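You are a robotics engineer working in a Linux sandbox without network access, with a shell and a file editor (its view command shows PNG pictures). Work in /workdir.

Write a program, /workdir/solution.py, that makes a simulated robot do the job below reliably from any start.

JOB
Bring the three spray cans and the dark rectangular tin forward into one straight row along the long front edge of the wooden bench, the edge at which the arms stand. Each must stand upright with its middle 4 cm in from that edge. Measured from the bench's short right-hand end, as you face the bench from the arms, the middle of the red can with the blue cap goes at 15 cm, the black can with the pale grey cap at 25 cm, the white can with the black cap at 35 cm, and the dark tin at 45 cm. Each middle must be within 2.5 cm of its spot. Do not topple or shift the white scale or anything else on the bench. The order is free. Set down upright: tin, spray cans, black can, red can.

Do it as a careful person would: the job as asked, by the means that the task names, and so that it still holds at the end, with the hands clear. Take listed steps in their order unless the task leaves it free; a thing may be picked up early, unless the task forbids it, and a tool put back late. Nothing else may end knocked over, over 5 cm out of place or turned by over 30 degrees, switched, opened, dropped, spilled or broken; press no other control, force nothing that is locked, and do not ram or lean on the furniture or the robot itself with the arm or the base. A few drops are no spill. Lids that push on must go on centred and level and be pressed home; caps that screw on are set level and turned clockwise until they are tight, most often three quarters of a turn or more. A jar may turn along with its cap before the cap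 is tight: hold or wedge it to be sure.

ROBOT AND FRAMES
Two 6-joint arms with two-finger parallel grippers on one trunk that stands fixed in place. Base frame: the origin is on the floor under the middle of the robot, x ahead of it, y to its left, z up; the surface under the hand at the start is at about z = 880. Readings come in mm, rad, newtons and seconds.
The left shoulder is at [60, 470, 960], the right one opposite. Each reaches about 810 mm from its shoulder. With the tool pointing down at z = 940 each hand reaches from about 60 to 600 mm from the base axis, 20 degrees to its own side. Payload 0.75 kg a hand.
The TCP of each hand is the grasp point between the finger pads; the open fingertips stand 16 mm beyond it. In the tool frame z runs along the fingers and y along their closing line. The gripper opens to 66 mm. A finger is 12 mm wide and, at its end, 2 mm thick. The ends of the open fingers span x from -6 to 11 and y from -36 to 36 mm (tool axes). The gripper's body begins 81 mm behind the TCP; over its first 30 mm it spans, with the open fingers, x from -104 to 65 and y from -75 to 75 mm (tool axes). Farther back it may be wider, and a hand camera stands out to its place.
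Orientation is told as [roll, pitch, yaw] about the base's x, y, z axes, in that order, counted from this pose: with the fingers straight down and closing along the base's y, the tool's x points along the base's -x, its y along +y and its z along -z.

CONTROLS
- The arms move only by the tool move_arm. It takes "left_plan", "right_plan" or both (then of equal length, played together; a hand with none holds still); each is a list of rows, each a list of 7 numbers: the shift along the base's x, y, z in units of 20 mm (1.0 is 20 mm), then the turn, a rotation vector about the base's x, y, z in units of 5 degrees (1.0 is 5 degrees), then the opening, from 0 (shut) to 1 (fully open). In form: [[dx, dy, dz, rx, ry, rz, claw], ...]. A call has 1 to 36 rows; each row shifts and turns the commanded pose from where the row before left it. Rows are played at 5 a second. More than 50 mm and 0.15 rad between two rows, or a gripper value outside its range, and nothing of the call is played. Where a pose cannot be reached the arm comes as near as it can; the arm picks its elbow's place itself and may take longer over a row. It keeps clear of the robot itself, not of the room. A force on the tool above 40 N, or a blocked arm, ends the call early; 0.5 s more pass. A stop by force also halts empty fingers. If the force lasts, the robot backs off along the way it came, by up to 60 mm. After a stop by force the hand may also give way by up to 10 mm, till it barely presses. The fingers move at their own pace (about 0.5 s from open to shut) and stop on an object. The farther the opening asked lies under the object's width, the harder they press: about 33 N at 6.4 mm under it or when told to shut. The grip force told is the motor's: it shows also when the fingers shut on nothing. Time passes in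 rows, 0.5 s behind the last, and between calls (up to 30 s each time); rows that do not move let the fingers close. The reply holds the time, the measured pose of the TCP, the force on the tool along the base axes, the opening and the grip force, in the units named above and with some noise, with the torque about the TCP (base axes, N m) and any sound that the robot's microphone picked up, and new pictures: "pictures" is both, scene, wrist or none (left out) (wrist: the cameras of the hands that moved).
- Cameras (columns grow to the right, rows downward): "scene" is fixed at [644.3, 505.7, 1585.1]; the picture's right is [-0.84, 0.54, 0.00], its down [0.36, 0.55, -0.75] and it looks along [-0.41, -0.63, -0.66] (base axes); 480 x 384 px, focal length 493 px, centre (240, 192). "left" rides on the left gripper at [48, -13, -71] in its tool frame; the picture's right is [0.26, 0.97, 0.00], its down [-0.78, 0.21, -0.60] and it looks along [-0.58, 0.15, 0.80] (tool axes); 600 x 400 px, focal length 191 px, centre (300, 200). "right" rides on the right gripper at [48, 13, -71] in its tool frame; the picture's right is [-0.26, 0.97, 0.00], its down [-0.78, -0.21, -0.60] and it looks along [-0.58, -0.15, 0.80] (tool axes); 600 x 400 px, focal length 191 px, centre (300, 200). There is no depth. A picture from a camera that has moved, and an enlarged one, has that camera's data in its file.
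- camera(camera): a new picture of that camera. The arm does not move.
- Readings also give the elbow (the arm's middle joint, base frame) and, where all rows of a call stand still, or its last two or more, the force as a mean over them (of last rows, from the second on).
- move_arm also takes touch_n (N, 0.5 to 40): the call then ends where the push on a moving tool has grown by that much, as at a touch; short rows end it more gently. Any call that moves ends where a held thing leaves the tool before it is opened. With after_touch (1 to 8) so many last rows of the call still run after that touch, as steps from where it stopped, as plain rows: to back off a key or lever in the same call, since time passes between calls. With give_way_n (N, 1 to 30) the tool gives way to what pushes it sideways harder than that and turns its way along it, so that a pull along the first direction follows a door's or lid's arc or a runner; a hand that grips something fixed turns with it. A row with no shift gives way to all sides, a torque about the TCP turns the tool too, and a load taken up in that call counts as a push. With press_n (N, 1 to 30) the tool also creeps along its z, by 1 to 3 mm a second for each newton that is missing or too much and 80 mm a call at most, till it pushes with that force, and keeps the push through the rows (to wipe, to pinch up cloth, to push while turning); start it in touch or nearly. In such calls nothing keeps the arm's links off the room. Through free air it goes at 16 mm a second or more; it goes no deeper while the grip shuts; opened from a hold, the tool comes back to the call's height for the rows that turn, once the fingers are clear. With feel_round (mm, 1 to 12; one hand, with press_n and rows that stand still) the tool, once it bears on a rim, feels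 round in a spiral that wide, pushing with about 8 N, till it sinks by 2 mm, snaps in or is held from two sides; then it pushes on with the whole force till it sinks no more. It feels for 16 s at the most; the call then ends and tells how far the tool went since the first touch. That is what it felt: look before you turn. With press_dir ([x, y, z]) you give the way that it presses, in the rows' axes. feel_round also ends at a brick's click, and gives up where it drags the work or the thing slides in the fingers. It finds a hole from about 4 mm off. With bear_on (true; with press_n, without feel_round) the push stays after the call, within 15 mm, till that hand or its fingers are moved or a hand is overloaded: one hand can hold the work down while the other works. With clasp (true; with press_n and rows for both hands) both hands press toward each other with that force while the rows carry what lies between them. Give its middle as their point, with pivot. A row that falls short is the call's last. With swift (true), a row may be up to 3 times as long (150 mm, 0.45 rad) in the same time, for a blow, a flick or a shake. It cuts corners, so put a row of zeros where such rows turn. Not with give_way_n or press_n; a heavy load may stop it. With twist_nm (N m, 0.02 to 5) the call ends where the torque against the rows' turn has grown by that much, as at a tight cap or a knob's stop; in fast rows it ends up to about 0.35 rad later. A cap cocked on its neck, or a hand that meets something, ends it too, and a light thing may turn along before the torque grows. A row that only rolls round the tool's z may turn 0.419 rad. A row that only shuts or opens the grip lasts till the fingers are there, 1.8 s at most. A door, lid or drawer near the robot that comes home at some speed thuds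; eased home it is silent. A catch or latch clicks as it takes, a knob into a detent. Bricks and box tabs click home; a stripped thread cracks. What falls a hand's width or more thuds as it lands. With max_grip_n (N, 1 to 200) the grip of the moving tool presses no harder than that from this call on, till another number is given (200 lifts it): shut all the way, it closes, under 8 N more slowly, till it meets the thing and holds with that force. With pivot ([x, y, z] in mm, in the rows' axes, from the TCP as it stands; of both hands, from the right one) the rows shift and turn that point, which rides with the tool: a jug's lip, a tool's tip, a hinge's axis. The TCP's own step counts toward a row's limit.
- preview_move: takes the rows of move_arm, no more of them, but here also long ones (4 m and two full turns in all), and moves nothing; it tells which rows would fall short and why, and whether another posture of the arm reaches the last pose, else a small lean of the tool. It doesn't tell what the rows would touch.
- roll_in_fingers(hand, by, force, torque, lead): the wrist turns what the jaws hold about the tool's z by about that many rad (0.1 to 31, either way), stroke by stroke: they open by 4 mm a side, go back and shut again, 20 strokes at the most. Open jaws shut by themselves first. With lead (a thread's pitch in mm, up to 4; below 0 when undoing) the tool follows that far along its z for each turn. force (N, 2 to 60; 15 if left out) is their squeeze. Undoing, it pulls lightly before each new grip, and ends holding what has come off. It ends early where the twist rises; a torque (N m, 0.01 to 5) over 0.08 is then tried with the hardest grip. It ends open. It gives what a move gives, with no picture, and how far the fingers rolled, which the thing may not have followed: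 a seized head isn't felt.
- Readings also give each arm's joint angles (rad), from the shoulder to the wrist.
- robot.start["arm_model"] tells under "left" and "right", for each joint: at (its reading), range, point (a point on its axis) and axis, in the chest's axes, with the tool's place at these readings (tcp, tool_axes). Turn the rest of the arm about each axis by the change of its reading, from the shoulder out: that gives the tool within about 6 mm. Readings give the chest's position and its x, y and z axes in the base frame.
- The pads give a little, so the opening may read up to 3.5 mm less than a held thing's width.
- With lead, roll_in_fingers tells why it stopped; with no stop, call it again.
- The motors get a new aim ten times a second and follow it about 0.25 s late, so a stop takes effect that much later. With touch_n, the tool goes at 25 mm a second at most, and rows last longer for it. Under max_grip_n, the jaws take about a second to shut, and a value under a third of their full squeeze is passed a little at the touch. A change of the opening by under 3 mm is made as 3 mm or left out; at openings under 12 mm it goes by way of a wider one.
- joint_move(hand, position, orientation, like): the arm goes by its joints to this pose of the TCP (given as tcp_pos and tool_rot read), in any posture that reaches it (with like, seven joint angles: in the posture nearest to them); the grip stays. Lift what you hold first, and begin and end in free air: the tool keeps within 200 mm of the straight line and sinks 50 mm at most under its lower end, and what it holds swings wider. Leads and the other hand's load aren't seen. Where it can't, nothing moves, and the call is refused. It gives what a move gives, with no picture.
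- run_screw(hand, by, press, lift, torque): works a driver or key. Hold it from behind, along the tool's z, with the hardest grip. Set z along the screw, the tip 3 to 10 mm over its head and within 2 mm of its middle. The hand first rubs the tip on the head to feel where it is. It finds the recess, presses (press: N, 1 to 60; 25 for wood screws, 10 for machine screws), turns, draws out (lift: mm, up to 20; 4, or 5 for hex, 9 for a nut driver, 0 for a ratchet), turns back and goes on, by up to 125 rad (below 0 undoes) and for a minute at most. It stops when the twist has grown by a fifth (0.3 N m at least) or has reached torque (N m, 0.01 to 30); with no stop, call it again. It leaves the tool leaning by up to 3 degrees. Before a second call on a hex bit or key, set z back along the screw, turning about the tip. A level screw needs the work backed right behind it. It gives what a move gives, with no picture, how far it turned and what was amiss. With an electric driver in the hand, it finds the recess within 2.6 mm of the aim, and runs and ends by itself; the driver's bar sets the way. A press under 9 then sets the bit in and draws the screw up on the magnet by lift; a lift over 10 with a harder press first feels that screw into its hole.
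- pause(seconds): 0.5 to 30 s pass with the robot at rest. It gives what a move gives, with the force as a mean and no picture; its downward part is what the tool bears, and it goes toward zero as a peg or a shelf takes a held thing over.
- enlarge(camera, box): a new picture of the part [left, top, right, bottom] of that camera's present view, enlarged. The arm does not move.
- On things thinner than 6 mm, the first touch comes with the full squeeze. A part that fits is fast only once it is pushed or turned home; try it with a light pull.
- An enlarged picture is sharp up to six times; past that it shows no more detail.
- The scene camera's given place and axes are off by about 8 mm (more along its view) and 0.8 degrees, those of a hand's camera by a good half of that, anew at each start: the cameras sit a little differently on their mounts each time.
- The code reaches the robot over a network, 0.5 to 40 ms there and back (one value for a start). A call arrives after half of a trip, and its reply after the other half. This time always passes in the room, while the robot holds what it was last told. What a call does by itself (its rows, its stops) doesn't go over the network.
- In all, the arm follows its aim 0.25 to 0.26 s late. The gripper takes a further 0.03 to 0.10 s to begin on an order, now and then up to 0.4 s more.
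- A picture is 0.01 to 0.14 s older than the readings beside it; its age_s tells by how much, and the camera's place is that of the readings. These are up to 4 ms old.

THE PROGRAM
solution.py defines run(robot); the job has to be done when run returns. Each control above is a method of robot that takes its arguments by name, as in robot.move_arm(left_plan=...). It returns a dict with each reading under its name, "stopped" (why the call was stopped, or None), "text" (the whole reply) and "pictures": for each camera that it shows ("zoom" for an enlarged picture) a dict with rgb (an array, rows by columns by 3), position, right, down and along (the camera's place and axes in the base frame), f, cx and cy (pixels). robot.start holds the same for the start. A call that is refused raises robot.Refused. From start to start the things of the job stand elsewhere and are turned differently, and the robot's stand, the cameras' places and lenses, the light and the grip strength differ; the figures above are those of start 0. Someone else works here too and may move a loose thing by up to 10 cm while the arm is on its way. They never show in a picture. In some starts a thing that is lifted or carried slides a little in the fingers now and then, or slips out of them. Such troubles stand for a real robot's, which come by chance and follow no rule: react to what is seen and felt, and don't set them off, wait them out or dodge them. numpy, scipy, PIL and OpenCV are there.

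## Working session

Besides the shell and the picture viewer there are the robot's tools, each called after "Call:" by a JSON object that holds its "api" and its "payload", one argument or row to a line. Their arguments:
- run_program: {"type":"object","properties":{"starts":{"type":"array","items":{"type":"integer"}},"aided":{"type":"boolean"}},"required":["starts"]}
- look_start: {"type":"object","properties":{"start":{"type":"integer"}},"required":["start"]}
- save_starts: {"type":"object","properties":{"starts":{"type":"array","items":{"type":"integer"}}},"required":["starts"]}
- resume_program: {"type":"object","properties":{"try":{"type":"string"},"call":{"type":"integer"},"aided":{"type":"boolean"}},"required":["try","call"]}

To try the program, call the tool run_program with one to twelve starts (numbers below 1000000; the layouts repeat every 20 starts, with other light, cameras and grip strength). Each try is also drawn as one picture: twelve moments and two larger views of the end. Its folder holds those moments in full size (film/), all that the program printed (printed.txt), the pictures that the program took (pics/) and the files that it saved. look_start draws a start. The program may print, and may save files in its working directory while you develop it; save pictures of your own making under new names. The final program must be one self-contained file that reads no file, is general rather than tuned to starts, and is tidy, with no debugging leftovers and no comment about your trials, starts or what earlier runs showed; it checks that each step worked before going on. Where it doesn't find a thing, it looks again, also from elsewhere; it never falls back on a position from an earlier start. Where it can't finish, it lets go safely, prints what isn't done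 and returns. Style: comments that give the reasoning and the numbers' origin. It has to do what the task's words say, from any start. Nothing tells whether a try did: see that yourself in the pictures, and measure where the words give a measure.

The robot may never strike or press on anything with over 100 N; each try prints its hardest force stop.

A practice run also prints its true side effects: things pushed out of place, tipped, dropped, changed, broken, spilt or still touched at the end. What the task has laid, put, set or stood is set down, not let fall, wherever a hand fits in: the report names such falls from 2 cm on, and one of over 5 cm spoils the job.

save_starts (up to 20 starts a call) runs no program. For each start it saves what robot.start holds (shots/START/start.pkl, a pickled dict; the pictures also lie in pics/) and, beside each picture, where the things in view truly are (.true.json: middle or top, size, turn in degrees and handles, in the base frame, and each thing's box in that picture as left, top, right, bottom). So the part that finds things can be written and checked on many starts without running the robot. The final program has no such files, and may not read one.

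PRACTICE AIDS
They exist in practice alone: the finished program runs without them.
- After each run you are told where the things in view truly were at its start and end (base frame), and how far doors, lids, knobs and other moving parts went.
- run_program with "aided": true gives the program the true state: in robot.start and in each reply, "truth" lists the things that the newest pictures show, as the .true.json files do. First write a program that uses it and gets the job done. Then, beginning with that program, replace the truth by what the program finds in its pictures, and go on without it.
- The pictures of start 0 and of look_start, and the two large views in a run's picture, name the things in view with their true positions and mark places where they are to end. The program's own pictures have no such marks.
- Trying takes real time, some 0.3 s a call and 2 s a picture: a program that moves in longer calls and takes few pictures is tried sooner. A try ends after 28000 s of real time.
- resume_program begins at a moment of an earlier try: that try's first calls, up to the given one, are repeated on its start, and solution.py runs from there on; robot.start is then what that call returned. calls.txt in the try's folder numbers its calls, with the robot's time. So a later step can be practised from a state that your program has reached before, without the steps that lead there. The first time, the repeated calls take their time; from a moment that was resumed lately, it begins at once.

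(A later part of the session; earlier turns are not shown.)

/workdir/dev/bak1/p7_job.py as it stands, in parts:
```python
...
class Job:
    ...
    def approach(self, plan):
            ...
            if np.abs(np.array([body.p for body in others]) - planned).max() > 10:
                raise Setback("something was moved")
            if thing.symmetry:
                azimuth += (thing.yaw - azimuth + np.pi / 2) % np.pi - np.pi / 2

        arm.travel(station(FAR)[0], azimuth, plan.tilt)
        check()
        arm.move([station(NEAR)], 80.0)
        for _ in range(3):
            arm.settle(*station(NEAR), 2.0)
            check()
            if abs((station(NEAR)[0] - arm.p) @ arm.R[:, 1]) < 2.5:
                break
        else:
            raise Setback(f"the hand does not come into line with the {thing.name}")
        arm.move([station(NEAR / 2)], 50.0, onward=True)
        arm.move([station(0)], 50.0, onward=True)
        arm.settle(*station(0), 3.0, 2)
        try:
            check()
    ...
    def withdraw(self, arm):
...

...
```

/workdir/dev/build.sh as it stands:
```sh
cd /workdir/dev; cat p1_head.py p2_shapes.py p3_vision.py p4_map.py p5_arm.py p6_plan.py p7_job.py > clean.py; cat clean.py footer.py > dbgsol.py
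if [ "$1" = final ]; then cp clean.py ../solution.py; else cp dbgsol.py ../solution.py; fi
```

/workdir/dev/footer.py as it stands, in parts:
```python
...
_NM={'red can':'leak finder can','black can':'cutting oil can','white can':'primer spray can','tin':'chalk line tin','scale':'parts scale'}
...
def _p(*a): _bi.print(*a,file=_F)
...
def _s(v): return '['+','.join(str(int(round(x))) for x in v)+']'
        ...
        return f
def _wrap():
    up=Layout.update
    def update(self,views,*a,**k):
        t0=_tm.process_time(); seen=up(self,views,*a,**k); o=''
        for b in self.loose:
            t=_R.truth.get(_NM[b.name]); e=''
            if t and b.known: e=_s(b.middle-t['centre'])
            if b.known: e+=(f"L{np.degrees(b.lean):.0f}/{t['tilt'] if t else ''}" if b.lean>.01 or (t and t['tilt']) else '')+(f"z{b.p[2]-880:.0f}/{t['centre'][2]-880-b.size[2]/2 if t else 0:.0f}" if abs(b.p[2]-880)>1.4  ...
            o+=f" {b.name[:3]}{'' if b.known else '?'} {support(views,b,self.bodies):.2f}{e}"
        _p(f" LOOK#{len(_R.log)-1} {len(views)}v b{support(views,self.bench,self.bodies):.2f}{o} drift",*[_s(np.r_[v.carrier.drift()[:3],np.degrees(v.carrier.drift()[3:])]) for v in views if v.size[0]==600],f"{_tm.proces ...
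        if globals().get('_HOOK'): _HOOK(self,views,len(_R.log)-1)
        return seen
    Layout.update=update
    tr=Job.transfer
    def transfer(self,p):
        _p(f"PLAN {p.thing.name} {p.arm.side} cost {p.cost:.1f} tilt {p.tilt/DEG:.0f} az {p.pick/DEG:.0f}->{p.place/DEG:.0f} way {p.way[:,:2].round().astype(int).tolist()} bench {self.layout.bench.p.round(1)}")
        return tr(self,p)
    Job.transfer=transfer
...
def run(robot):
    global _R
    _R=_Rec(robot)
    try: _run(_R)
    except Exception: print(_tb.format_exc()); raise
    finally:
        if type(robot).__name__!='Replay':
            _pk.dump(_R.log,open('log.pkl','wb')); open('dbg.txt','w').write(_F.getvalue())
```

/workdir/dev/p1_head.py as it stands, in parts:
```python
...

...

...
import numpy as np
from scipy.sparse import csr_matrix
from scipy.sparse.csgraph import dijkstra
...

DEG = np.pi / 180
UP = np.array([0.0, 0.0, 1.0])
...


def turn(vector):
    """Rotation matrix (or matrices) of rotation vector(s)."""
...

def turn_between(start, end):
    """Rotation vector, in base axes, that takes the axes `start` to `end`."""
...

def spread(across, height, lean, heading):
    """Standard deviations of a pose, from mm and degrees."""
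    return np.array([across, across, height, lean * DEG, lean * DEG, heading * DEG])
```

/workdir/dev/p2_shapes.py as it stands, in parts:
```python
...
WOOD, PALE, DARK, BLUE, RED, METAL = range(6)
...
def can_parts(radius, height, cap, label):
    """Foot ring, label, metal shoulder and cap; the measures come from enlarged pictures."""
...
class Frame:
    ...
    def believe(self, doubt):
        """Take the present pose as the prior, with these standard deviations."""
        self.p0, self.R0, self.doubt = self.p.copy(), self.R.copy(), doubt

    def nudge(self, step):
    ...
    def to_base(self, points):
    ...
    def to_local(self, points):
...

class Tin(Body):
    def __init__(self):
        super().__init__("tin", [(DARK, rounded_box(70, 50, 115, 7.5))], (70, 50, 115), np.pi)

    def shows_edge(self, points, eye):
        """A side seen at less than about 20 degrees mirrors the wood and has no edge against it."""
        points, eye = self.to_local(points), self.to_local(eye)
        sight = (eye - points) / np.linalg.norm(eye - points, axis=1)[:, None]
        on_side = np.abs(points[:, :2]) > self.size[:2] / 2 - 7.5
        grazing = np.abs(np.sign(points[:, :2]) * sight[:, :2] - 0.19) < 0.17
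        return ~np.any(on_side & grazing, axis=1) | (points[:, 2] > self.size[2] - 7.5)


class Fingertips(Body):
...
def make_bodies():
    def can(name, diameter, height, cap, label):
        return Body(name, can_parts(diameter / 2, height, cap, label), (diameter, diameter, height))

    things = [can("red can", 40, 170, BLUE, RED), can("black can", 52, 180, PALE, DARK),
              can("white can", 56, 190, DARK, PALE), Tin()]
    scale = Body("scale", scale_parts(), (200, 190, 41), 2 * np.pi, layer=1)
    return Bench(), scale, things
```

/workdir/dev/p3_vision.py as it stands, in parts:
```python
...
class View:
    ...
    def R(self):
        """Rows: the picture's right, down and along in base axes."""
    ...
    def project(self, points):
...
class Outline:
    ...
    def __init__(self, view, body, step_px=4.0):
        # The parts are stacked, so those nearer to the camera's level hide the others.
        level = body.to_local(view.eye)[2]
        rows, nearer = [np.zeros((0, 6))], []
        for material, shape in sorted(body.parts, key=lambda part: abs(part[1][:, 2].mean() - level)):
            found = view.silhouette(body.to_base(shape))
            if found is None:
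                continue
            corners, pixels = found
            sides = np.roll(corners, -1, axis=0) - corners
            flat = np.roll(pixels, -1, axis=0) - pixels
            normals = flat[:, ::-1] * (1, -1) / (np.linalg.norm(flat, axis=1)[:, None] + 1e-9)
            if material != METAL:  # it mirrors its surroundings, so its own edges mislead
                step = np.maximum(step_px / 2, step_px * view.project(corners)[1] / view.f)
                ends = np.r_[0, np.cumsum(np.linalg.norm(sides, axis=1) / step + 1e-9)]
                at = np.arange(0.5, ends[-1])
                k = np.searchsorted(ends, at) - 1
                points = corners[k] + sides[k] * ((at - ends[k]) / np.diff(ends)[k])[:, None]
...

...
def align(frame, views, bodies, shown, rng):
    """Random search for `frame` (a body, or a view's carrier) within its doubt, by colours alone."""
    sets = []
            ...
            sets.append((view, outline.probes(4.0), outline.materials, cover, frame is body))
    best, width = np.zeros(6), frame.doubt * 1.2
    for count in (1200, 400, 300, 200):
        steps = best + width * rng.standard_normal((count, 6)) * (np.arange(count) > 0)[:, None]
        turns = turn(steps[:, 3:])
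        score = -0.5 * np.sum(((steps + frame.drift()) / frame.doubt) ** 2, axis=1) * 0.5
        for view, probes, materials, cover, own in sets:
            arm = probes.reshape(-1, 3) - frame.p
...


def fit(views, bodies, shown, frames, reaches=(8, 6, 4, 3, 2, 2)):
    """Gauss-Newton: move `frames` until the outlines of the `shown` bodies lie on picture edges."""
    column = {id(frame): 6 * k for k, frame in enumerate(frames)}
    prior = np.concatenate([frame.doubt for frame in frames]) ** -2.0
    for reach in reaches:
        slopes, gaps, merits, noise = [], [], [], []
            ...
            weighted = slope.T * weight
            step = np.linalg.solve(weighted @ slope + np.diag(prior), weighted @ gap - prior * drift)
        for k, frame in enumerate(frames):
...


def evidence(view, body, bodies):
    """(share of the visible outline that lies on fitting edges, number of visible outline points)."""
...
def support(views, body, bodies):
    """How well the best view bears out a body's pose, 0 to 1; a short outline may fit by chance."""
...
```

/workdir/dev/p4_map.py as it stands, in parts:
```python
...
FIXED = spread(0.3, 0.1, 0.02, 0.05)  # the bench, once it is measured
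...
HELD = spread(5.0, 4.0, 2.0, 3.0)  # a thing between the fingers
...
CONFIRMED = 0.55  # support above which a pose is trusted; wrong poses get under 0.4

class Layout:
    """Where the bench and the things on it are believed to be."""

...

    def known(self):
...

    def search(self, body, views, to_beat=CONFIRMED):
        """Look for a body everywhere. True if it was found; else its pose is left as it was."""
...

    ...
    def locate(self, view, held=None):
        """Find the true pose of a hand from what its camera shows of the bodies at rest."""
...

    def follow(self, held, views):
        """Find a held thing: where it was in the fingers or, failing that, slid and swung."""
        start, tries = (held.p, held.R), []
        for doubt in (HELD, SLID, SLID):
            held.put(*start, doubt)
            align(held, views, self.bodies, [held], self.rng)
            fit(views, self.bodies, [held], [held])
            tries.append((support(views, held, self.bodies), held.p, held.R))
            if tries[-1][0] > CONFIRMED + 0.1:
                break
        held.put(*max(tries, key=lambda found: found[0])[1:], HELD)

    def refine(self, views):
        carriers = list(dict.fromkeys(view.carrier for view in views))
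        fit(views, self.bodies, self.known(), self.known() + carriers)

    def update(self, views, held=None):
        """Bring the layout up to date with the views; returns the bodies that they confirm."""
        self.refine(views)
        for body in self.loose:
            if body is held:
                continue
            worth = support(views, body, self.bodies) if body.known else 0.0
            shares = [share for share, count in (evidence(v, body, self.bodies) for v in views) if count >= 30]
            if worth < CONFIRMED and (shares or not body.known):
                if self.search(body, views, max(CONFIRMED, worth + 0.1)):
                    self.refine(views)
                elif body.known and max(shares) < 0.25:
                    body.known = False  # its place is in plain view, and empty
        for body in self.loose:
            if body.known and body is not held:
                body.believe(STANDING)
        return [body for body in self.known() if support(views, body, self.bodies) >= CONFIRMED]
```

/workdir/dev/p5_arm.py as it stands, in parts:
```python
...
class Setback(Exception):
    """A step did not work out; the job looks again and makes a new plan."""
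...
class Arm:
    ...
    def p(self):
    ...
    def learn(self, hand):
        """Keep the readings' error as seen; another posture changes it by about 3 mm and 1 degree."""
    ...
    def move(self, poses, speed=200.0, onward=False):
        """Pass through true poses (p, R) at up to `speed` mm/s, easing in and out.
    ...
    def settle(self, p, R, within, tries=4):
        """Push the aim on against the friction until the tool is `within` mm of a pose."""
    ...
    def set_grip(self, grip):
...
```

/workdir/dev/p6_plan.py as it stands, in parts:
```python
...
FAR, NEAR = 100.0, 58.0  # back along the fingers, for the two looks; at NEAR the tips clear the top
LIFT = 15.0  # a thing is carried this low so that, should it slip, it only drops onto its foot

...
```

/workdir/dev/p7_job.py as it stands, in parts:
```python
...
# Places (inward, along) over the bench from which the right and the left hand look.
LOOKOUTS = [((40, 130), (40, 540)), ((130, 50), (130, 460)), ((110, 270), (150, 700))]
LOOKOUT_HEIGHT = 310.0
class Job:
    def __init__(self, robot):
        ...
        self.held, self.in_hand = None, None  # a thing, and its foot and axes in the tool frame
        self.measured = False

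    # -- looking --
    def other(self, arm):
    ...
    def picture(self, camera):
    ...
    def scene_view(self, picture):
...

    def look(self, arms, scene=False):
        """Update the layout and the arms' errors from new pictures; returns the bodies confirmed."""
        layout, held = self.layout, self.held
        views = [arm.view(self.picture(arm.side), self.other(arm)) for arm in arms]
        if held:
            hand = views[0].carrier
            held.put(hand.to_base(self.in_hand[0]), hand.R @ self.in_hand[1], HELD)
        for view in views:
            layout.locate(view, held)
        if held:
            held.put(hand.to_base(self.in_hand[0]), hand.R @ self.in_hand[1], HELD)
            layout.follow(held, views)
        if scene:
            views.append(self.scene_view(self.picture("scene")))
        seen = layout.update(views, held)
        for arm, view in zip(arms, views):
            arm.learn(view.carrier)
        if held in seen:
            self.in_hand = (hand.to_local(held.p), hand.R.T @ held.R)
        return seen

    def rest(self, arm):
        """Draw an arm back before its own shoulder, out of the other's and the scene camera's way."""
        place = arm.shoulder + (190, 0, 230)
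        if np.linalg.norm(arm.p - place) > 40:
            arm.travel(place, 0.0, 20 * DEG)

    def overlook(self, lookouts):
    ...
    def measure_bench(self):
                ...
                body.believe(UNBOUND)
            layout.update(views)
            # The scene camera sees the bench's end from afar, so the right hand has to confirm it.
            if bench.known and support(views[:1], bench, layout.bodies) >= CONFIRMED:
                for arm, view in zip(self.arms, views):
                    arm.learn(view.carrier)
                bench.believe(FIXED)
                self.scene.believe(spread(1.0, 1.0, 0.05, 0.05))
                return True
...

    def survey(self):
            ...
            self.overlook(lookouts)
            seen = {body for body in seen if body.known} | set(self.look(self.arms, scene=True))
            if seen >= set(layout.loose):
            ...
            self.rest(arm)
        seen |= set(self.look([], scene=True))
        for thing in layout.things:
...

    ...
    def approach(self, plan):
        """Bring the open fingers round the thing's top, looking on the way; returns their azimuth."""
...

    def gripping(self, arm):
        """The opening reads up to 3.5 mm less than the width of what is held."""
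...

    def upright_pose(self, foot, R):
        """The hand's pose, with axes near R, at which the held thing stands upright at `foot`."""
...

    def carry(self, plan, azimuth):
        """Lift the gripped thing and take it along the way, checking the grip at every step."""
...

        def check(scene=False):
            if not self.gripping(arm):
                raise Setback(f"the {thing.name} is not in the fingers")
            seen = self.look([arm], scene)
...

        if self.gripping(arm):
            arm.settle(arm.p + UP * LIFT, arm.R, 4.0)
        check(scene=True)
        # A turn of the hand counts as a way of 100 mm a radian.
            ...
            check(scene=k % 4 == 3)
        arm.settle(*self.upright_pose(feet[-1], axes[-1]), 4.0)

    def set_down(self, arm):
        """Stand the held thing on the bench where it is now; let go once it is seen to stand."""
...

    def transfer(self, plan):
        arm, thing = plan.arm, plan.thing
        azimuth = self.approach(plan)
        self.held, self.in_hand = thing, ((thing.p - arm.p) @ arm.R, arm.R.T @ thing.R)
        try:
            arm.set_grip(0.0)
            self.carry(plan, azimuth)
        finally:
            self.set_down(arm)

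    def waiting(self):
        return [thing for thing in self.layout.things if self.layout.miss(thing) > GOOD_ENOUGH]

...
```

View /workdir/pics/replay.png

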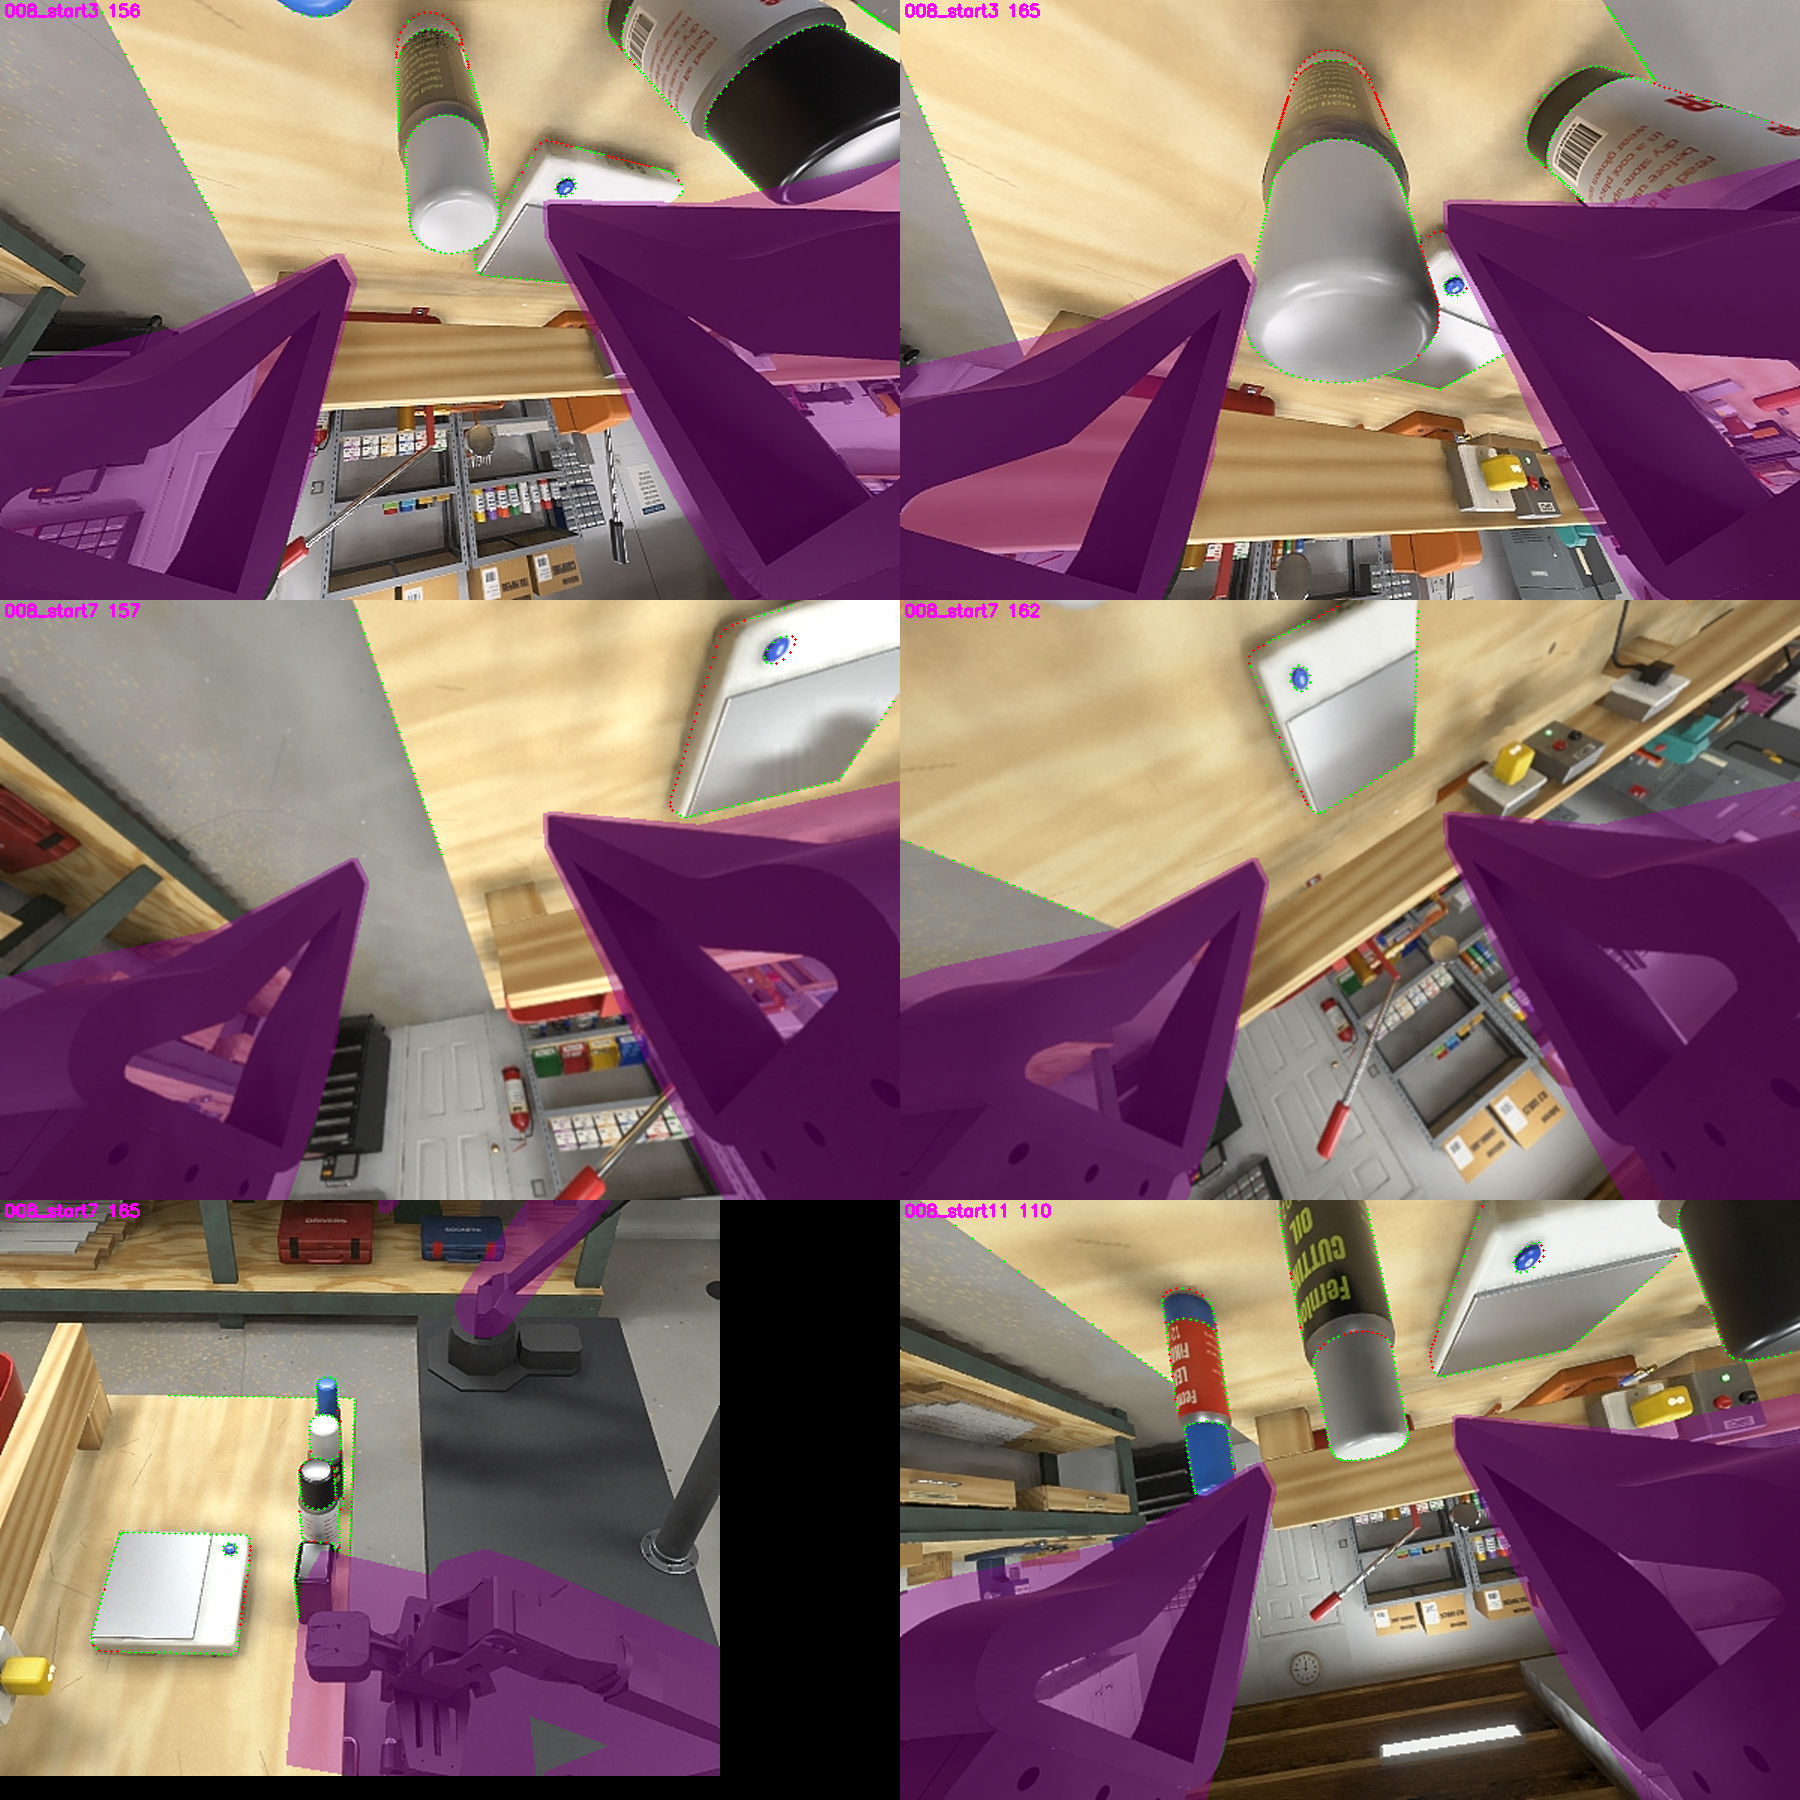

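```bash
cd /workdir/dev; cat > ed.py <<'EOF'
def sub(f,a,b):
    f='/workdir/dev/'+f; s=open(f).read(); assert s.count(a)==1,(f,a,s.count(a)); open(f,'w').write(s.replace(a,b))
def between(f,a,b,new):
    f='/workdir/dev/'+f; s=open(f).read(); assert s.count(a)==1,(f,a,s.count(a)); i=s.index(a); j=s.index(b,i+1) if b else len(s); open(f,'w').write(s[:i]+new+s[j:])
EOF
python - <<'EOF'
from ed import *
# doubt becomes a matrix whose columns are independent ways to err
between('p1_head.py','def spread(',None,'''def spread(across, height, lean, heading):
    """The doubt in a pose, from standard deviations in mm and degrees.

    Each column is one independent way in which the pose may be off: a shift over a turn.
    """
    return np.diag([across, across, height, lean * DEG, lean * DEG, heading * DEG])

''')
sub('p2_shapes.py','''        """Take the present pose as the prior, with these standard deviations."""
        self.p0, self.R0, self.doubt = self.p.copy(), self.R.copy(), doubt
''','''        """Take the present pose as the prior, with this doubt (see `spread`)."""
        self.p0, self.R0, self.doubt = self.p.copy(), self.R.copy(), doubt

    @property
    def precision(self):
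        return np.linalg.inv(self.doubt @ self.doubt.T)
''')
sub('p3_vision.py','''    best, width = np.zeros(6), frame.doubt * 1.2
''','''    best, width = np.zeros(6), frame.doubt.T * 1.2
''')
sub('p3_vision.py','''        steps = best + width * rng.standard_normal((count, 6)) * (np.arange(count) > 0)[:, None]
        turns = turn(steps[:, 3:])
        score = -0.5 * np.sum(((steps + frame.drift()) / frame.doubt) ** 2, axis=1) * 0.5
''','''        steps = best + rng.standard_normal((count, len(width))) @ width * (np.arange(count) > 0)[:, None]
        turns, drift = turn(steps[:, 3:]), steps + frame.drift()
        score = -0.25 * np.sum(drift @ frame.precision * drift, axis=1)
''')
sub('p3_vision.py','''    prior = np.concatenate([frame.doubt for frame in frames]) ** -2.0
''','''    prior = block_diag(*[frame.precision for frame in frames])
''')
sub('p3_vision.py','''weighted @ slope + np.diag(prior), weighted @ gap - prior * drift)''','''weighted @ slope + prior, weighted @ gap - prior @ drift)''')
sub('p1_head.py','from scipy.sparse import csr','from scipy.linalg import block_diag\nfrom scipy.sparse import csr')
sub('p3_vision.py','''                step = np.maximum(step_px / 2, step_px * view.project(corners)[1] / view.f)
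                ends = np.r_[0, np.cumsum(np.linalg.norm(sides, axis=1) / step + 1e-9)]
''','''                # Points lie `step_px` pixels apart, but no closer than half as many mm.
                lengths = np.minimum(np.linalg.norm(flat, axis=1), 2 * np.linalg.norm(sides, axis=1))
                ends = np.r_[0, np.cumsum(lengths / step_px + 1e-9)]
''')
sub('p2_shapes.py','''class Tin(Body):''','''class Can(Body):
    def __init__(self, name, diameter, height, cap, label):
        super().__init__(name, can_parts(diameter / 2, height, cap, label), (diameter, diameter, height))

    def shows_edge(self, points, eye):
        """Seen from more than 71 degrees above, the glossy side below the cap mirrors the wood."""
        points, eye = self.to_local(points), self.to_local(eye)
        steep = eye[2] - points[:, 2] > np.tan(71 * DEG) * np.hypot(*eye[:2])
        return ~steep | (points[:, 2] > self.size[2] - 60)


class Tin(Body):''')
between('p2_shapes.py','    def can(name','    scale = Body','''    things = [Can("red can", 40, 170, BLUE, RED), Can("black can", 52, 180, PALE, DARK),
              Can("white can", 56, 190, DARK, PALE), Tin()]
''')
between('p4_map.py','FIXED = ','class Layout','''FIXED = spread(0.3, 0.1, 0.02, 0.05)  # the bench and the scale, once they are measured
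STANDING = spread(3.0, 0.3, 0.1, 2.0)  # a thing that was seen before and not touched since
FOUND = spread(12.0, 0.3, 0.1, 12.0)  # a thing that was only just found, or set down
UNBOUND = spread(100.0, 0.3, 0.1, 30.0)  # no say of its own in where the base frame lies

# Support (the share of an outline that the pictures bear out) that it takes to accept a new pose,
# to keep an old one, and under which a place in plain view counts as empty.
CONVINCING, SUFFICIENT, EMPTY = 0.58, 0.45, 0.25


def play_in_fingers(held, hand, slide, swing):
    """The doubt in a held thing's pose: it can only slide between the pads and swing about them."""
    def about_pads(axis):
        return np.r_[np.cross(axis, held.p - hand.p), axis]

    down, closing = held.R[:, 2], hand.R[:, 1]
    ways = [np.r_[0.7 * axis, 0, 0, 0] for axis in np.eye(3)] + [0.5 * DEG * about_pads(a) for a in np.eye(3)]
    ways += [np.r_[slide * down, 0, 0, 0], np.r_[slide / 3 * np.cross(down, closing), 0, 0, 0],
             swing * DEG * about_pads(closing)]
    return np.transpose(ways)


''')
between('p4_map.py','    def follow(',None,'''    def follow(self, held, views):
        """Find a held thing. It counts as slid only if that suits the pictures clearly better."""
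        hand, start, tries = views[0].carrier, (held.p, held.R), []
        for slide, swing, handicap in ((1.0, 0.5, 0.0), (12.0, 1.5, 0.12), (12.0, 7.0, 0.2)):
            held.p, held.R = start
            held.believe(play_in_fingers(held, hand, slide, swing))
            align(held, views, self.bodies, [held], self.rng)
            fit(views, self.bodies, [held], [held])
            tries.append((support(views, held, self.bodies) - handicap, held.p, held.R))
        best = max(tries, key=lambda found: found[0])
        held.p, held.R = start if best is tries[0] else best[1:]
        return best[0] >= SUFFICIENT - 0.1

    def refine(self, views, held=None):
        bodies = [body for body in self.known() if body is not held]
        fit(views, self.bodies, bodies, bodies + [view.carrier for view in views])

    def update(self, views, checked, held=None):
        """Refine the layout and look for those of `checked` that have gone; returns the ones seen."""
        self.refine(views, held)
        for body in checked:
            worth = support(views, body, self.bodies) if body.known else 0.0
            shares = [share for share, count in (evidence(v, body, self.bodies) for v in views) if count >= 30]
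            if worth < SUFFICIENT and (shares or not body.known):
                if self.search(body, views, max(CONVINCING, worth + 0.2)):
                    self.refine(views, held)
                elif body.known and max(shares) < EMPTY:
                    body.known = False
        for body in self.known():
            body.believe(STANDING if body in self.things else FIXED)
        return {body for body in checked if body.known and support(views, body, self.bodies) >= SUFFICIENT}
''')
sub('p4_map.py','to_beat=CONFIRMED','to_beat=CONVINCING')
between('p7_job.py','    def look(self','    def rest(','''    def look(self, arms, scene=False):
        """Update the layout and the arms' errors from new pictures; returns the bodies seen."""
        layout, held = self.layout, self.held
        views = [arm.view(self.picture(arm.side), self.other(arm)) for arm in arms]
        checked = [thing for thing in layout.things if thing is not held]
        if held:
            self.ride(views[0].carrier)
        for view in views:
            layout.locate(view, held)
        if scene:
            views.append(self.scene_view(self.picture("scene")))
            checked.append(layout.scale)  # close up, its straight edges fit in many places
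        seen = layout.update(views, checked, held)
        for arm, view in zip(arms, views):
            arm.learn(view.carrier)
        if held:
            hand = views[0].carrier
            self.ride(hand)
            if layout.follow(held, views):
                seen.add(held)
                self.in_hand = (hand.to_local(held.p), hand.R.T @ held.R)
        return seen

    def ride(self, hand):
        self.held.p, self.held.R = hand.to_base(self.in_hand[0]), hand.R @ self.in_hand[1]

''')
sub('p7_job.py','''            layout.update(views)
            # The scene''','''            layout.update(views, layout.loose)
            # The scene''')
sub('p7_job.py','>= CONFIRMED:','>= CONVINCING:')
sub('p7_job.py','''                bench.believe(FIXED)
''','')
sub('p7_job.py','| set(self.look(self.arms, scene=True))','| self.look(self.arms, scene=True)')
sub('p7_job.py','seen |= set(self.look([], scene=True))','seen |= self.look([], scene=True)')
sub('p7_job.py','LOOKOUTS = [((40, 130), (40, 540)), ((130, 50), (130, 460)), ((110, 270), (150, 700))]','LOOKOUTS = [((-20, 140), (-20, 500)), ((100, 50), (100, 420)), ((-40, 280), (110, 700))]')
sub('p7_job.py','''        self.measured = False
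''','')
sub('p7_job.py','''        arm.settle(*self.upright_pose(feet[-1], axes[-1]), 4.0)
''','''        for _ in range(3):
            if np.linalg.norm((arm.to_base(self.in_hand[0]) - feet[-1])[:2]) > 6:
                arm.move([self.upright_pose(feet[-1], axes[-1])], 60.0, onward=True)
''')
sub('p6_plan.py','LIFT = 15.0','LIFT = 20.0')
# footer: record the state before each look
s=open('footer.py').read()
i=s.index('def _wrap():'); j=s.index('    tr=Job.transfer')
s=s[:i]+'''_STATES=[]
def _state(job):
    fr=lambda f:{k:v for k,v in vars(f).items() if k in('p','R','p0','R0','doubt','known')}
    return dict(bodies={b.name:fr(b) for b in job.layout.bodies},scene=fr(job.scene),arms=[{k:v for k,v in vars(a).items() if k!='robot'} for a in job.arms],held=job.held and job.held.name,in_hand=job.in_hand)
def _line(self,views,n,t0):
    o=''
    for b in self.loose:
        t=_R.truth.get(_NM[b.name]); e=''
        if t and b.known: e=_s(b.middle-t['centre'])
        if b.known: e+=(f"L{np.degrees(b.lean):.0f}/{t['tilt'] if t else ''}" if b.lean>.01 or (t and t['tilt']) else '')+(f"z{b.p[2]-880:.0f}/{t['centre'][2]-880-b.size[2]/2 if t else 0:.0f}" if abs(b.p[2]-880)>1.4 else '')
        o+=f" {b.name[:3]}{'' if b.known else '?'} {support(views,b,self.bodies):.2f}{e}"
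    _p(f" LOOK#{n} {len(views)}v b{support(views,self.bench,self.bodies):.2f}{o}",*[_s(np.r_[v.carrier.drift()[:3],np.degrees(v.carrier.drift()[3:])]) for v in views if v.size[0]==600],f"{_tm.process_time()-t0:.1f}s")
    if globals().get('_HOOK'): _HOOK(self,views,n)
def _wrap():
    up=Layout.update; lk=Job.look; inside=[]
    def update(self,views,*a,**k):
        t0=_tm.process_time(); seen=up(self,views,*a,**k); self._views=views
        if not inside: _line(self,views,len(_R.log)-1,t0)
        return seen
    def look(self,arms,scene=False):
        t0=_tm.process_time(); st=_state(self); st.update(first=len(_R.log),sides=[a.side for a in arms],with_scene=scene)
        inside.append(1); ih=self.in_hand; seen=lk(self,arms,scene); inside.pop(); st['n']=len(_R.log)-1; st['after']=_state(self); _STATES.append(st)
        _line(self.layout,self.layout._views,st['n'],t0)
        if self.held and (self.held not in seen or np.abs(ih[0]-self.in_hand[0]).max()>.1): _p('     HELD',self.held in seen,'moved',_s(self.in_hand[0]-ih[0]),f"{np.degrees(np.linalg.norm(turn_between(ih[1],self.in_hand[1]))):.0f}deg")
        return seen
    Layout.update=update; Job.look=look
'''+s[j:]
s=s.replace("open('dbg.txt','w')","_pk.dump(_STATES,open('states.pkl','wb')); open('dbg.txt','w')")
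open('footer.py','w').write(s)
EOF
sh build.sh; python replay.py ../runs/008_start5 5,9,13,20,22,24,26,28,30 | cut -c1-200
```

```text
 LOOK#5 3v b0.86 red 0.73[-5,-1,0] bla 0.76[-4,0,0] whi 0.79[-4,0,0] tin 0.74[-3,3,0] sca 0.79[-4,0,0] [-3,-1,-1,1,2,-3] [-2,3,0,1,2,-3] 0.6s
 LOOK#9 2v b0.80 red 0.73[-5,-1,0] bla 0.73[-5,0,0] whi 0.78[-5,0,0] tin 0.76[-3,3,0] sca 0.75[-3,0,0] [-1,-2,1,-3,2,1] 0.7s
 LOOK#28 2v b0.82 red 0.73[-5,-1,0] bla 0.74[-5,0,0] whi 0.77[-5,0,0] tin 0.48[-6,0,-1]L1/1z14/14 sca 0.78[-3,0,0] [0,1,-1,0,0,0] 0.4s
 LOOK#30 1v b0.00 red 0.41[-6,-1,0] bla 0.61[-5,0,0] whi 0.78[-5,-1,0] tin 0.42[-6,2,0]L2/1z25/26 sca 0.69[-3,0,0] [0,1,0,1,0,0] 0.3s
```

```bash
cd /workdir/dev; python - <<'EOF'
from ed import *
between('p7_job.py','    def gripping(','    def upright_pose','''    @staticmethod
    def gripping(arm, thing):
        """The opening reads up to 3.5 mm less than the width of what is held."""
        return -7 < arm.opening - thing.size[1] < 4

    def grip(self, arm, thing):
        """Shut the fingers, and note how the thing sits in them while it still stands upright."""
        arm.set_grip(0.0)
        thing.believe(STANDING)
        if not (self.gripping(arm, thing) and thing in self.look([arm])):
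            arm.set_grip(1.0)
            arm.withdraw(FAR)
            thing.known = False
            raise Setback(f"the fingers did not close on the {thing.name}")
        self.held, self.in_hand = thing, ((thing.p - arm.p) @ arm.R, arm.R.T @ thing.R)

''')
sub('p7_job.py','''            if not self.gripping(arm):
                raise Setback(f"the {thing.name} is not in the fingers")''','''            if not self.gripping(arm, thing):
                raise Setback(f"the {thing.name} has slipped out")''')
sub('p7_job.py','''        if self.gripping(arm):
            arm.settle(arm.p + UP * LIFT, arm.R, 4.0)
''','''        arm.settle(arm.p + UP * LIFT, arm.R, 5.0)
''')
sub('p7_job.py','''            if not self.gripping(arm):
                break''','''            if not self.gripping(arm, thing):
                break''')
between('p7_job.py','    def transfer(','    def waiting','''    def transfer(self, plan):
        azimuth = self.approach(plan)
        self.grip(plan.arm, plan.thing)
        try:
            self.carry(plan, azimuth)
        finally:
            self.set_down(plan.arm)

''')
EOF
sh build.sh
```

```text
(no output)
```

Call:
{"api": "run_program", "payload": {
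  "starts": [3,1,4,6,8,9],
  "aided": true
}}

```text
start 3: the program ran to its end; ended at 174 s after 153 calls; force stops 0; side effects: none; picture: runs/009_start3/film.png
truly, at the start (base frame, mm): chalk line tin middle [433.0, 317.0, 937.0], turned 173.0 degrees; island north edge top [380.0, 850.0, 880.0], turned 90.0 degrees; primer spray can middle [456.0, -62.0, 975.0], turned -89.0 degrees; cutting oil can middle [540.0, -130.0, 970.0], turned 90.0 degrees; leak finder can middle [467.0, -168.0, 965.0], turned 26.0 degrees; scale tare button middle [475.0, 70.0, 919.0], slid to -0.0 (shut 0.0, open 4.0); parts scale middle [550.0, 130.0, 900.0], turned -90.0 degrees
truly, at the end (base frame, mm): chalk line tin middle [345.0, 143.0, 937.0], turned 99.0 degrees; island north edge top [380.0, 850.0, 880.0], turned 90.0 degrees; primer spray can middle [340.0, 53.0, 975.0], turned -89.0 degrees; cutting oil can middle [336.0, -48.0, 970.0], turned 90.0 degrees; leak finder can middle [341.0, -148.0, 965.0], turned 26.0 degrees
truly, parts that move: scale tare button slides from 0 (shut) to 4 (open) mm: -0 at the start, -0 to -0 on the way, -0 at the end; ground fault reset button slides from 0 (shut) to 4 (open) mm: -0 at the start, -0 to -0 on the way, -0 at the end; ground fault test button slides from 0 (shut) to 4 (open) mm: -0 at the start, -0 to -0 on the way, -0 at the end; fuses drawer slides from 0 (shut) to 270 (open) mm: 0 at the start, 0 to 0 on the way, 0 at the end; test pump lever turns from 0 (shut) to 28 (open) degrees: -0 at the start, -0 to -0 on the way, -0 at the end
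Done: the red can stands 0 mm from its spot.
Done: the black can stands 5 mm from its spot.
Done: the white can stands 1 mm from its spot.
Done: the tin stands 8 mm from its spot.

start 1: the program ran to its end; ended at 183 s after 159 calls; force stops 0; side effects: none; picture: runs/009_start1/film.png
truly, at the start (base frame, mm): chalk line tin middle [381.0, 250.0, 937.0], turned -100.0 degrees; primer spray can middle [440.0, -72.0, 975.0], turned -134.0 degrees; cutting oil can middle [487.0, -198.0, 970.0], turned -119.0 degrees; leak finder can middle [411.0, -254.0, 965.0], turned 12.0 degrees; scale tare button middle [425.0, 20.0, 919.0], slid to -0.0 (shut 0.0, open 4.0); parts scale middle [500.0, 80.0, 900.0], turned -90.0 degrees; outlet tester middle [624.0, 280.0, 1020.0], turned -90.0 degrees
truly, at the end (base frame, mm): chalk line tin middle [294.0, 92.0, 937.0], turned -84.0 degrees; island north edge top [330.0, 800.0, 880.0], turned 90.0 degrees; primer spray can middle [291.0, 6.0, 975.0], turned -134.0 degrees; cutting oil can middle [291.0, -99.0, 970.0], turned -103.0 degrees; leak finder can middle [291.0, -198.0, 965.0], turned 13.0 degrees; ground fault test button middle [641.0, 428.0, 1025.0], slid to -0.0 (shut 0.0, open 4.0); ground fault reset button middle [641.0, 392.0, 1025.0], slid to -0.0 (shut 0.0, open 4.0); label printer cord middle [565.0, 644.0, 918.0]; outlet tester middle [624.0, 280.0, 1020.0], turned -90.0 degrees
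truly, parts that move: scale tare button slides from 0 (shut) to 4 (open) mm: -0 at the start, -0 to -0 on the way, -0 at the end; ground fault test button slides from 0 (shut) to 4 (open) mm: -0 at the start, -0 to -0 on the way, -0 at the end; ground fault reset button slides from 0 (shut) to 4 (open) mm: -0 at the start, -0 to -0 on the way, -0 at the end; fuses drawer slides from 0 (shut) to 270 (open) mm: 0 at the start, 0 to 0 on the way, 0 at the end; test pump lever turns from 0 (shut) to 28 (open) degrees: -0 at the start, -0 to -0 on the way, -0 at the end
Done: the red can stands 2 mm from its spot.
Done: the black can stands 2 mm from its spot.
Done: the white can stands 6 mm from its spot.
Done: the tin stands 9 mm from its spot.

start 4: the program ran to its end; ended at 189 s after 166 calls; force stops 0; side effects: none; picture: runs/009_start4/film.png
truly, at the start (base frame, mm): chalk line tin middle [423.0, 299.0, 937.0], turned -99.0 degrees; primer spray can middle [456.0, -116.0, 975.0], turned 114.0 degrees; cutting oil can middle [506.0, -207.0, 970.0], turned -115.0 degrees; leak finder can middle [476.0, -289.0, 965.0], turned -73.0 degrees; scale tare button middle [475.0, 20.0, 919.0], slid to -0.0 (shut 0.0, open 4.0); parts scale middle [550.0, 80.0, 900.0], turned -90.0 degrees
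truly, at the end (base frame, mm): chalk line tin middle [343.0, 95.0, 937.0], turned -84.0 degrees; island north edge top [380.0, 800.0, 880.0], turned 90.0 degrees; primer spray can middle [343.0, 2.0, 975.0], turned 145.0 degrees; cutting oil can middle [340.0, -96.0, 970.0], turned -40.0 degrees; leak finder can middle [339.0, -203.0, 965.0], turned -73.0 degrees
truly, parts that move: scale tare button slides from 0 (shut) to 4 (open) mm: -0 at the start, -0 to -0 on the way, -0 at the end; ground fault test button slides from 0 (shut) to 4 (open) mm: -0 at the start, -0 to -0 on the way, -0 at the end; fuses drawer slides from 0 (shut) to 270 (open) mm: 0 at the start, 0 to 0 on the way, 0 at the end
Done: the red can stands 3 mm from its spot.
Done: the black can stands 3 mm from its spot.
Done: the white can stands 4 mm from its spot.
Done: the tin stands 6 mm from its spot.

start 6: the program ran to its end; ended at 178 s after 161 calls; force stops 0; side effects: none; picture: runs/009_start6/film.png
truly, at the start (base frame, mm): chalk line tin middle [490.0, 310.0, 937.0], turned 180.0 degrees; island north edge top [430.0, 800.0, 880.0], turned 90.0 degrees; primer spray can middle [513.0, -68.0, 975.0], turned -150.0 degrees; cutting oil can middle [558.0, -168.0, 970.0], turned -94.0 degrees; leak finder can middle [529.0, -243.0, 965.0], turned -11.0 degrees; scale tare button middle [525.0, 20.0, 919.0], slid to -0.0 (shut 0.0, open 4.0); parts scale middle [600.0, 80.0, 900.0], turned -90.0 degrees
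truly, at the end (base frame, mm): chalk line tin middle [392.0, 97.0, 937.0], turned 89.0 degrees; island north edge top [430.0, 800.0, 880.0], turned 90.0 degrees; primer spray can middle [391.0, 2.0, 975.0], turned -150.0 degrees; cutting oil can middle [391.0, -99.0, 970.0], turned -94.0 degrees; leak finder can middle [391.0, -199.0, 965.0], turned -9.0 degrees
truly, parts that move: scale tare button slides from 0 (shut) to 4 (open) mm: -0 at the start, -0 to -0 on the way, -0 at the end; ground fault reset button slides from 0 (shut) to 4 (open) mm: -0 at the start, -0 to -0 on the way, -0 at the end; ground fault test button slides from 0 (shut) to 4 (open) mm: -0 at the start, -0 to -0 on the way, -0 at the end; fuses drawer slides from 0 (shut) to 270 (open) mm: 0 at the start, 0 to 0 on the way, 0 at the end
Done: the red can stands 0 mm from its spot.
Done: the black can stands 1 mm from its spot.
Done: the white can stands 3 mm from its spot.
Done: the tin stands 2 mm from its spot.

start 8: the program ran to its end; ended at 175 s after 156 calls; force stops 0; side effects: none; picture: runs/009_start8/film.png
truly, at the start (base frame, mm): chalk line tin middle [375.0, 275.0, 937.0], turned -86.0 degrees; primer spray can middle [405.0, -83.0, 975.0], turned 147.0 degrees; cutting oil can middle [490.0, -180.0, 970.0], turned 90.0 degrees; leak finder can middle [429.0, -202.0, 965.0], turned -96.0 degrees; scale tare button middle [425.0, 20.0, 919.0], slid to -0.0 (shut 0.0, open 4.0); parts scale middle [500.0, 80.0, 900.0], turned -90.0 degrees; outlet tester middle [624.0, 280.0, 1020.0], turned -90.0 degrees
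truly, at the end (base frame, mm): chalk line tin middle [295.0, 97.0, 937.0], turned -86.0 degrees; island north edge top [330.0, 800.0, 880.0], turned 90.0 degrees; primer spray can middle [290.0, 6.0, 975.0], turned 147.0 degrees; cutting oil can middle [287.0, -97.0, 970.0], turned 90.0 degrees; leak finder can middle [290.0, -197.0, 965.0], turned -96.0 degrees; ground fault test button middle [641.0, 428.0, 1025.0], slid to -0.0 (shut 0.0, open 4.0); ground fault reset button middle [641.0, 392.0, 1025.0], slid to -0.0 (shut 0.0, open 4.0); print button middle [458.0, 755.0, 934.0], slid to -0.0 (shut 0.0, open 4.0); label printer plug middle [636.0, 620.0, 1020.0], turned -90.0 degrees; outlet tester middle [624.0, 280.0, 1020.0], turned -90.0 degrees; label printer cord middle [565.0, 644.0, 918.0]
truly, parts that move: scale tare button slides from 0 (shut) to 4 (open) mm: -0 at the start, -0 to -0 on the way, -0 at the end; ground fault test button slides from 0 (shut) to 4 (open) mm: -0 at the start, -0 to -0 on the way, -0 at the end; ground fault reset button slides from 0 (shut) to 4 (open) mm: -0 at the start, -0 to -0 on the way, -0 at the end; fuses drawer slides from 0 (shut) to 270 (open) mm: 0 at the start, 0 to 0 on the way, 0 at the end; test pump lever turns from 0 (shut) to 28 (open) degrees: -0 at the start, -0 to -0 on the way, -0 at the end; print button slides from 0 (shut) to 4 (open) mm: -0 at the start, -0 to -0 on the way, -0 at the end
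Done: the red can stands 1 mm from its spot.
Done: the black can stands 3 mm from its spot.
Done: the white can stands 4 mm from its spot.
Done: the tin stands 6 mm from its spot.

start 9: the program ran to its end; ended at 264 s after 244 calls; force stops 0; side effects: none; picture: runs/009_start9/film.png
truly, at the start (base frame, mm): chalk line tin middle [384.0, 330.0, 937.0], turned 94.0 degrees; primer spray can middle [434.0, -32.0, 975.0], turned 132.0 degrees; cutting oil can middle [495.0, -171.0, 970.0], turned 100.0 degrees; leak finder can middle [443.0, -276.0, 965.0], turned 82.0 degrees; scale tare button middle [425.0, 70.0, 919.0], slid to -0.0 (shut 0.0, open 4.0); parts scale middle [500.0, 130.0, 900.0], turned -90.0 degrees; outlet tester middle [624.0, 330.0, 1020.0], turned -90.0 degrees
truly, at the end (base frame, mm): chalk line tin middle [294.0, 138.0, 937.0], turned 94.0 degrees; island north edge top [330.0, 850.0, 880.0], turned 90.0 degrees; primer spray can middle [285.0, 51.0, 975.0], turned 129.0 degrees; cutting oil can middle [292.0, -48.0, 970.0], turned 130.0 degrees; leak finder can middle [289.0, -153.0, 965.0], turned 83.0 degrees; ground fault test button middle [641.0, 478.0, 1025.0], slid to -0.0 (shut 0.0, open 4.0); ground fault reset button middle [641.0, 442.0, 1025.0], slid to -0.0 (shut 0.0, open 4.0); outlet tester middle [624.0, 330.0, 1020.0], turned -90.0 degrees
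truly, parts that move: scale tare button slides from 0 (shut) to 4 (open) mm: -0 at the start, -0 to -0 on the way, -0 at the end; ground fault reset button slides from 0 (shut) to 4 (open) mm: -0 at the start, -0 to -0 on the way, -0 at the end; ground fault test button slides from 0 (shut) to 4 (open) mm: -0 at the start, -0 to -0 on the way, -0 at the end; fuses drawer slides from 0 (shut) to 270 (open) mm: 0 at the start, 0 to 0 on the way, 0 at the end; test pump lever turns from 0 (shut) to 28 (open) degrees: -0 at the start, -0 to -0 on the way, -0 at the end
Planning anew: the tin has slid in the fingers.
Planning anew: the tin has slid in the fingers.
Planning anew: the white can has slid in the fingers.
Done: the red can stands 4 mm from its spot.
Done: the black can stands 2 mm from its spot.
Done: the white can stands 4 mm from its spot.
Done: the tin stands 12 mm from its spot.
```

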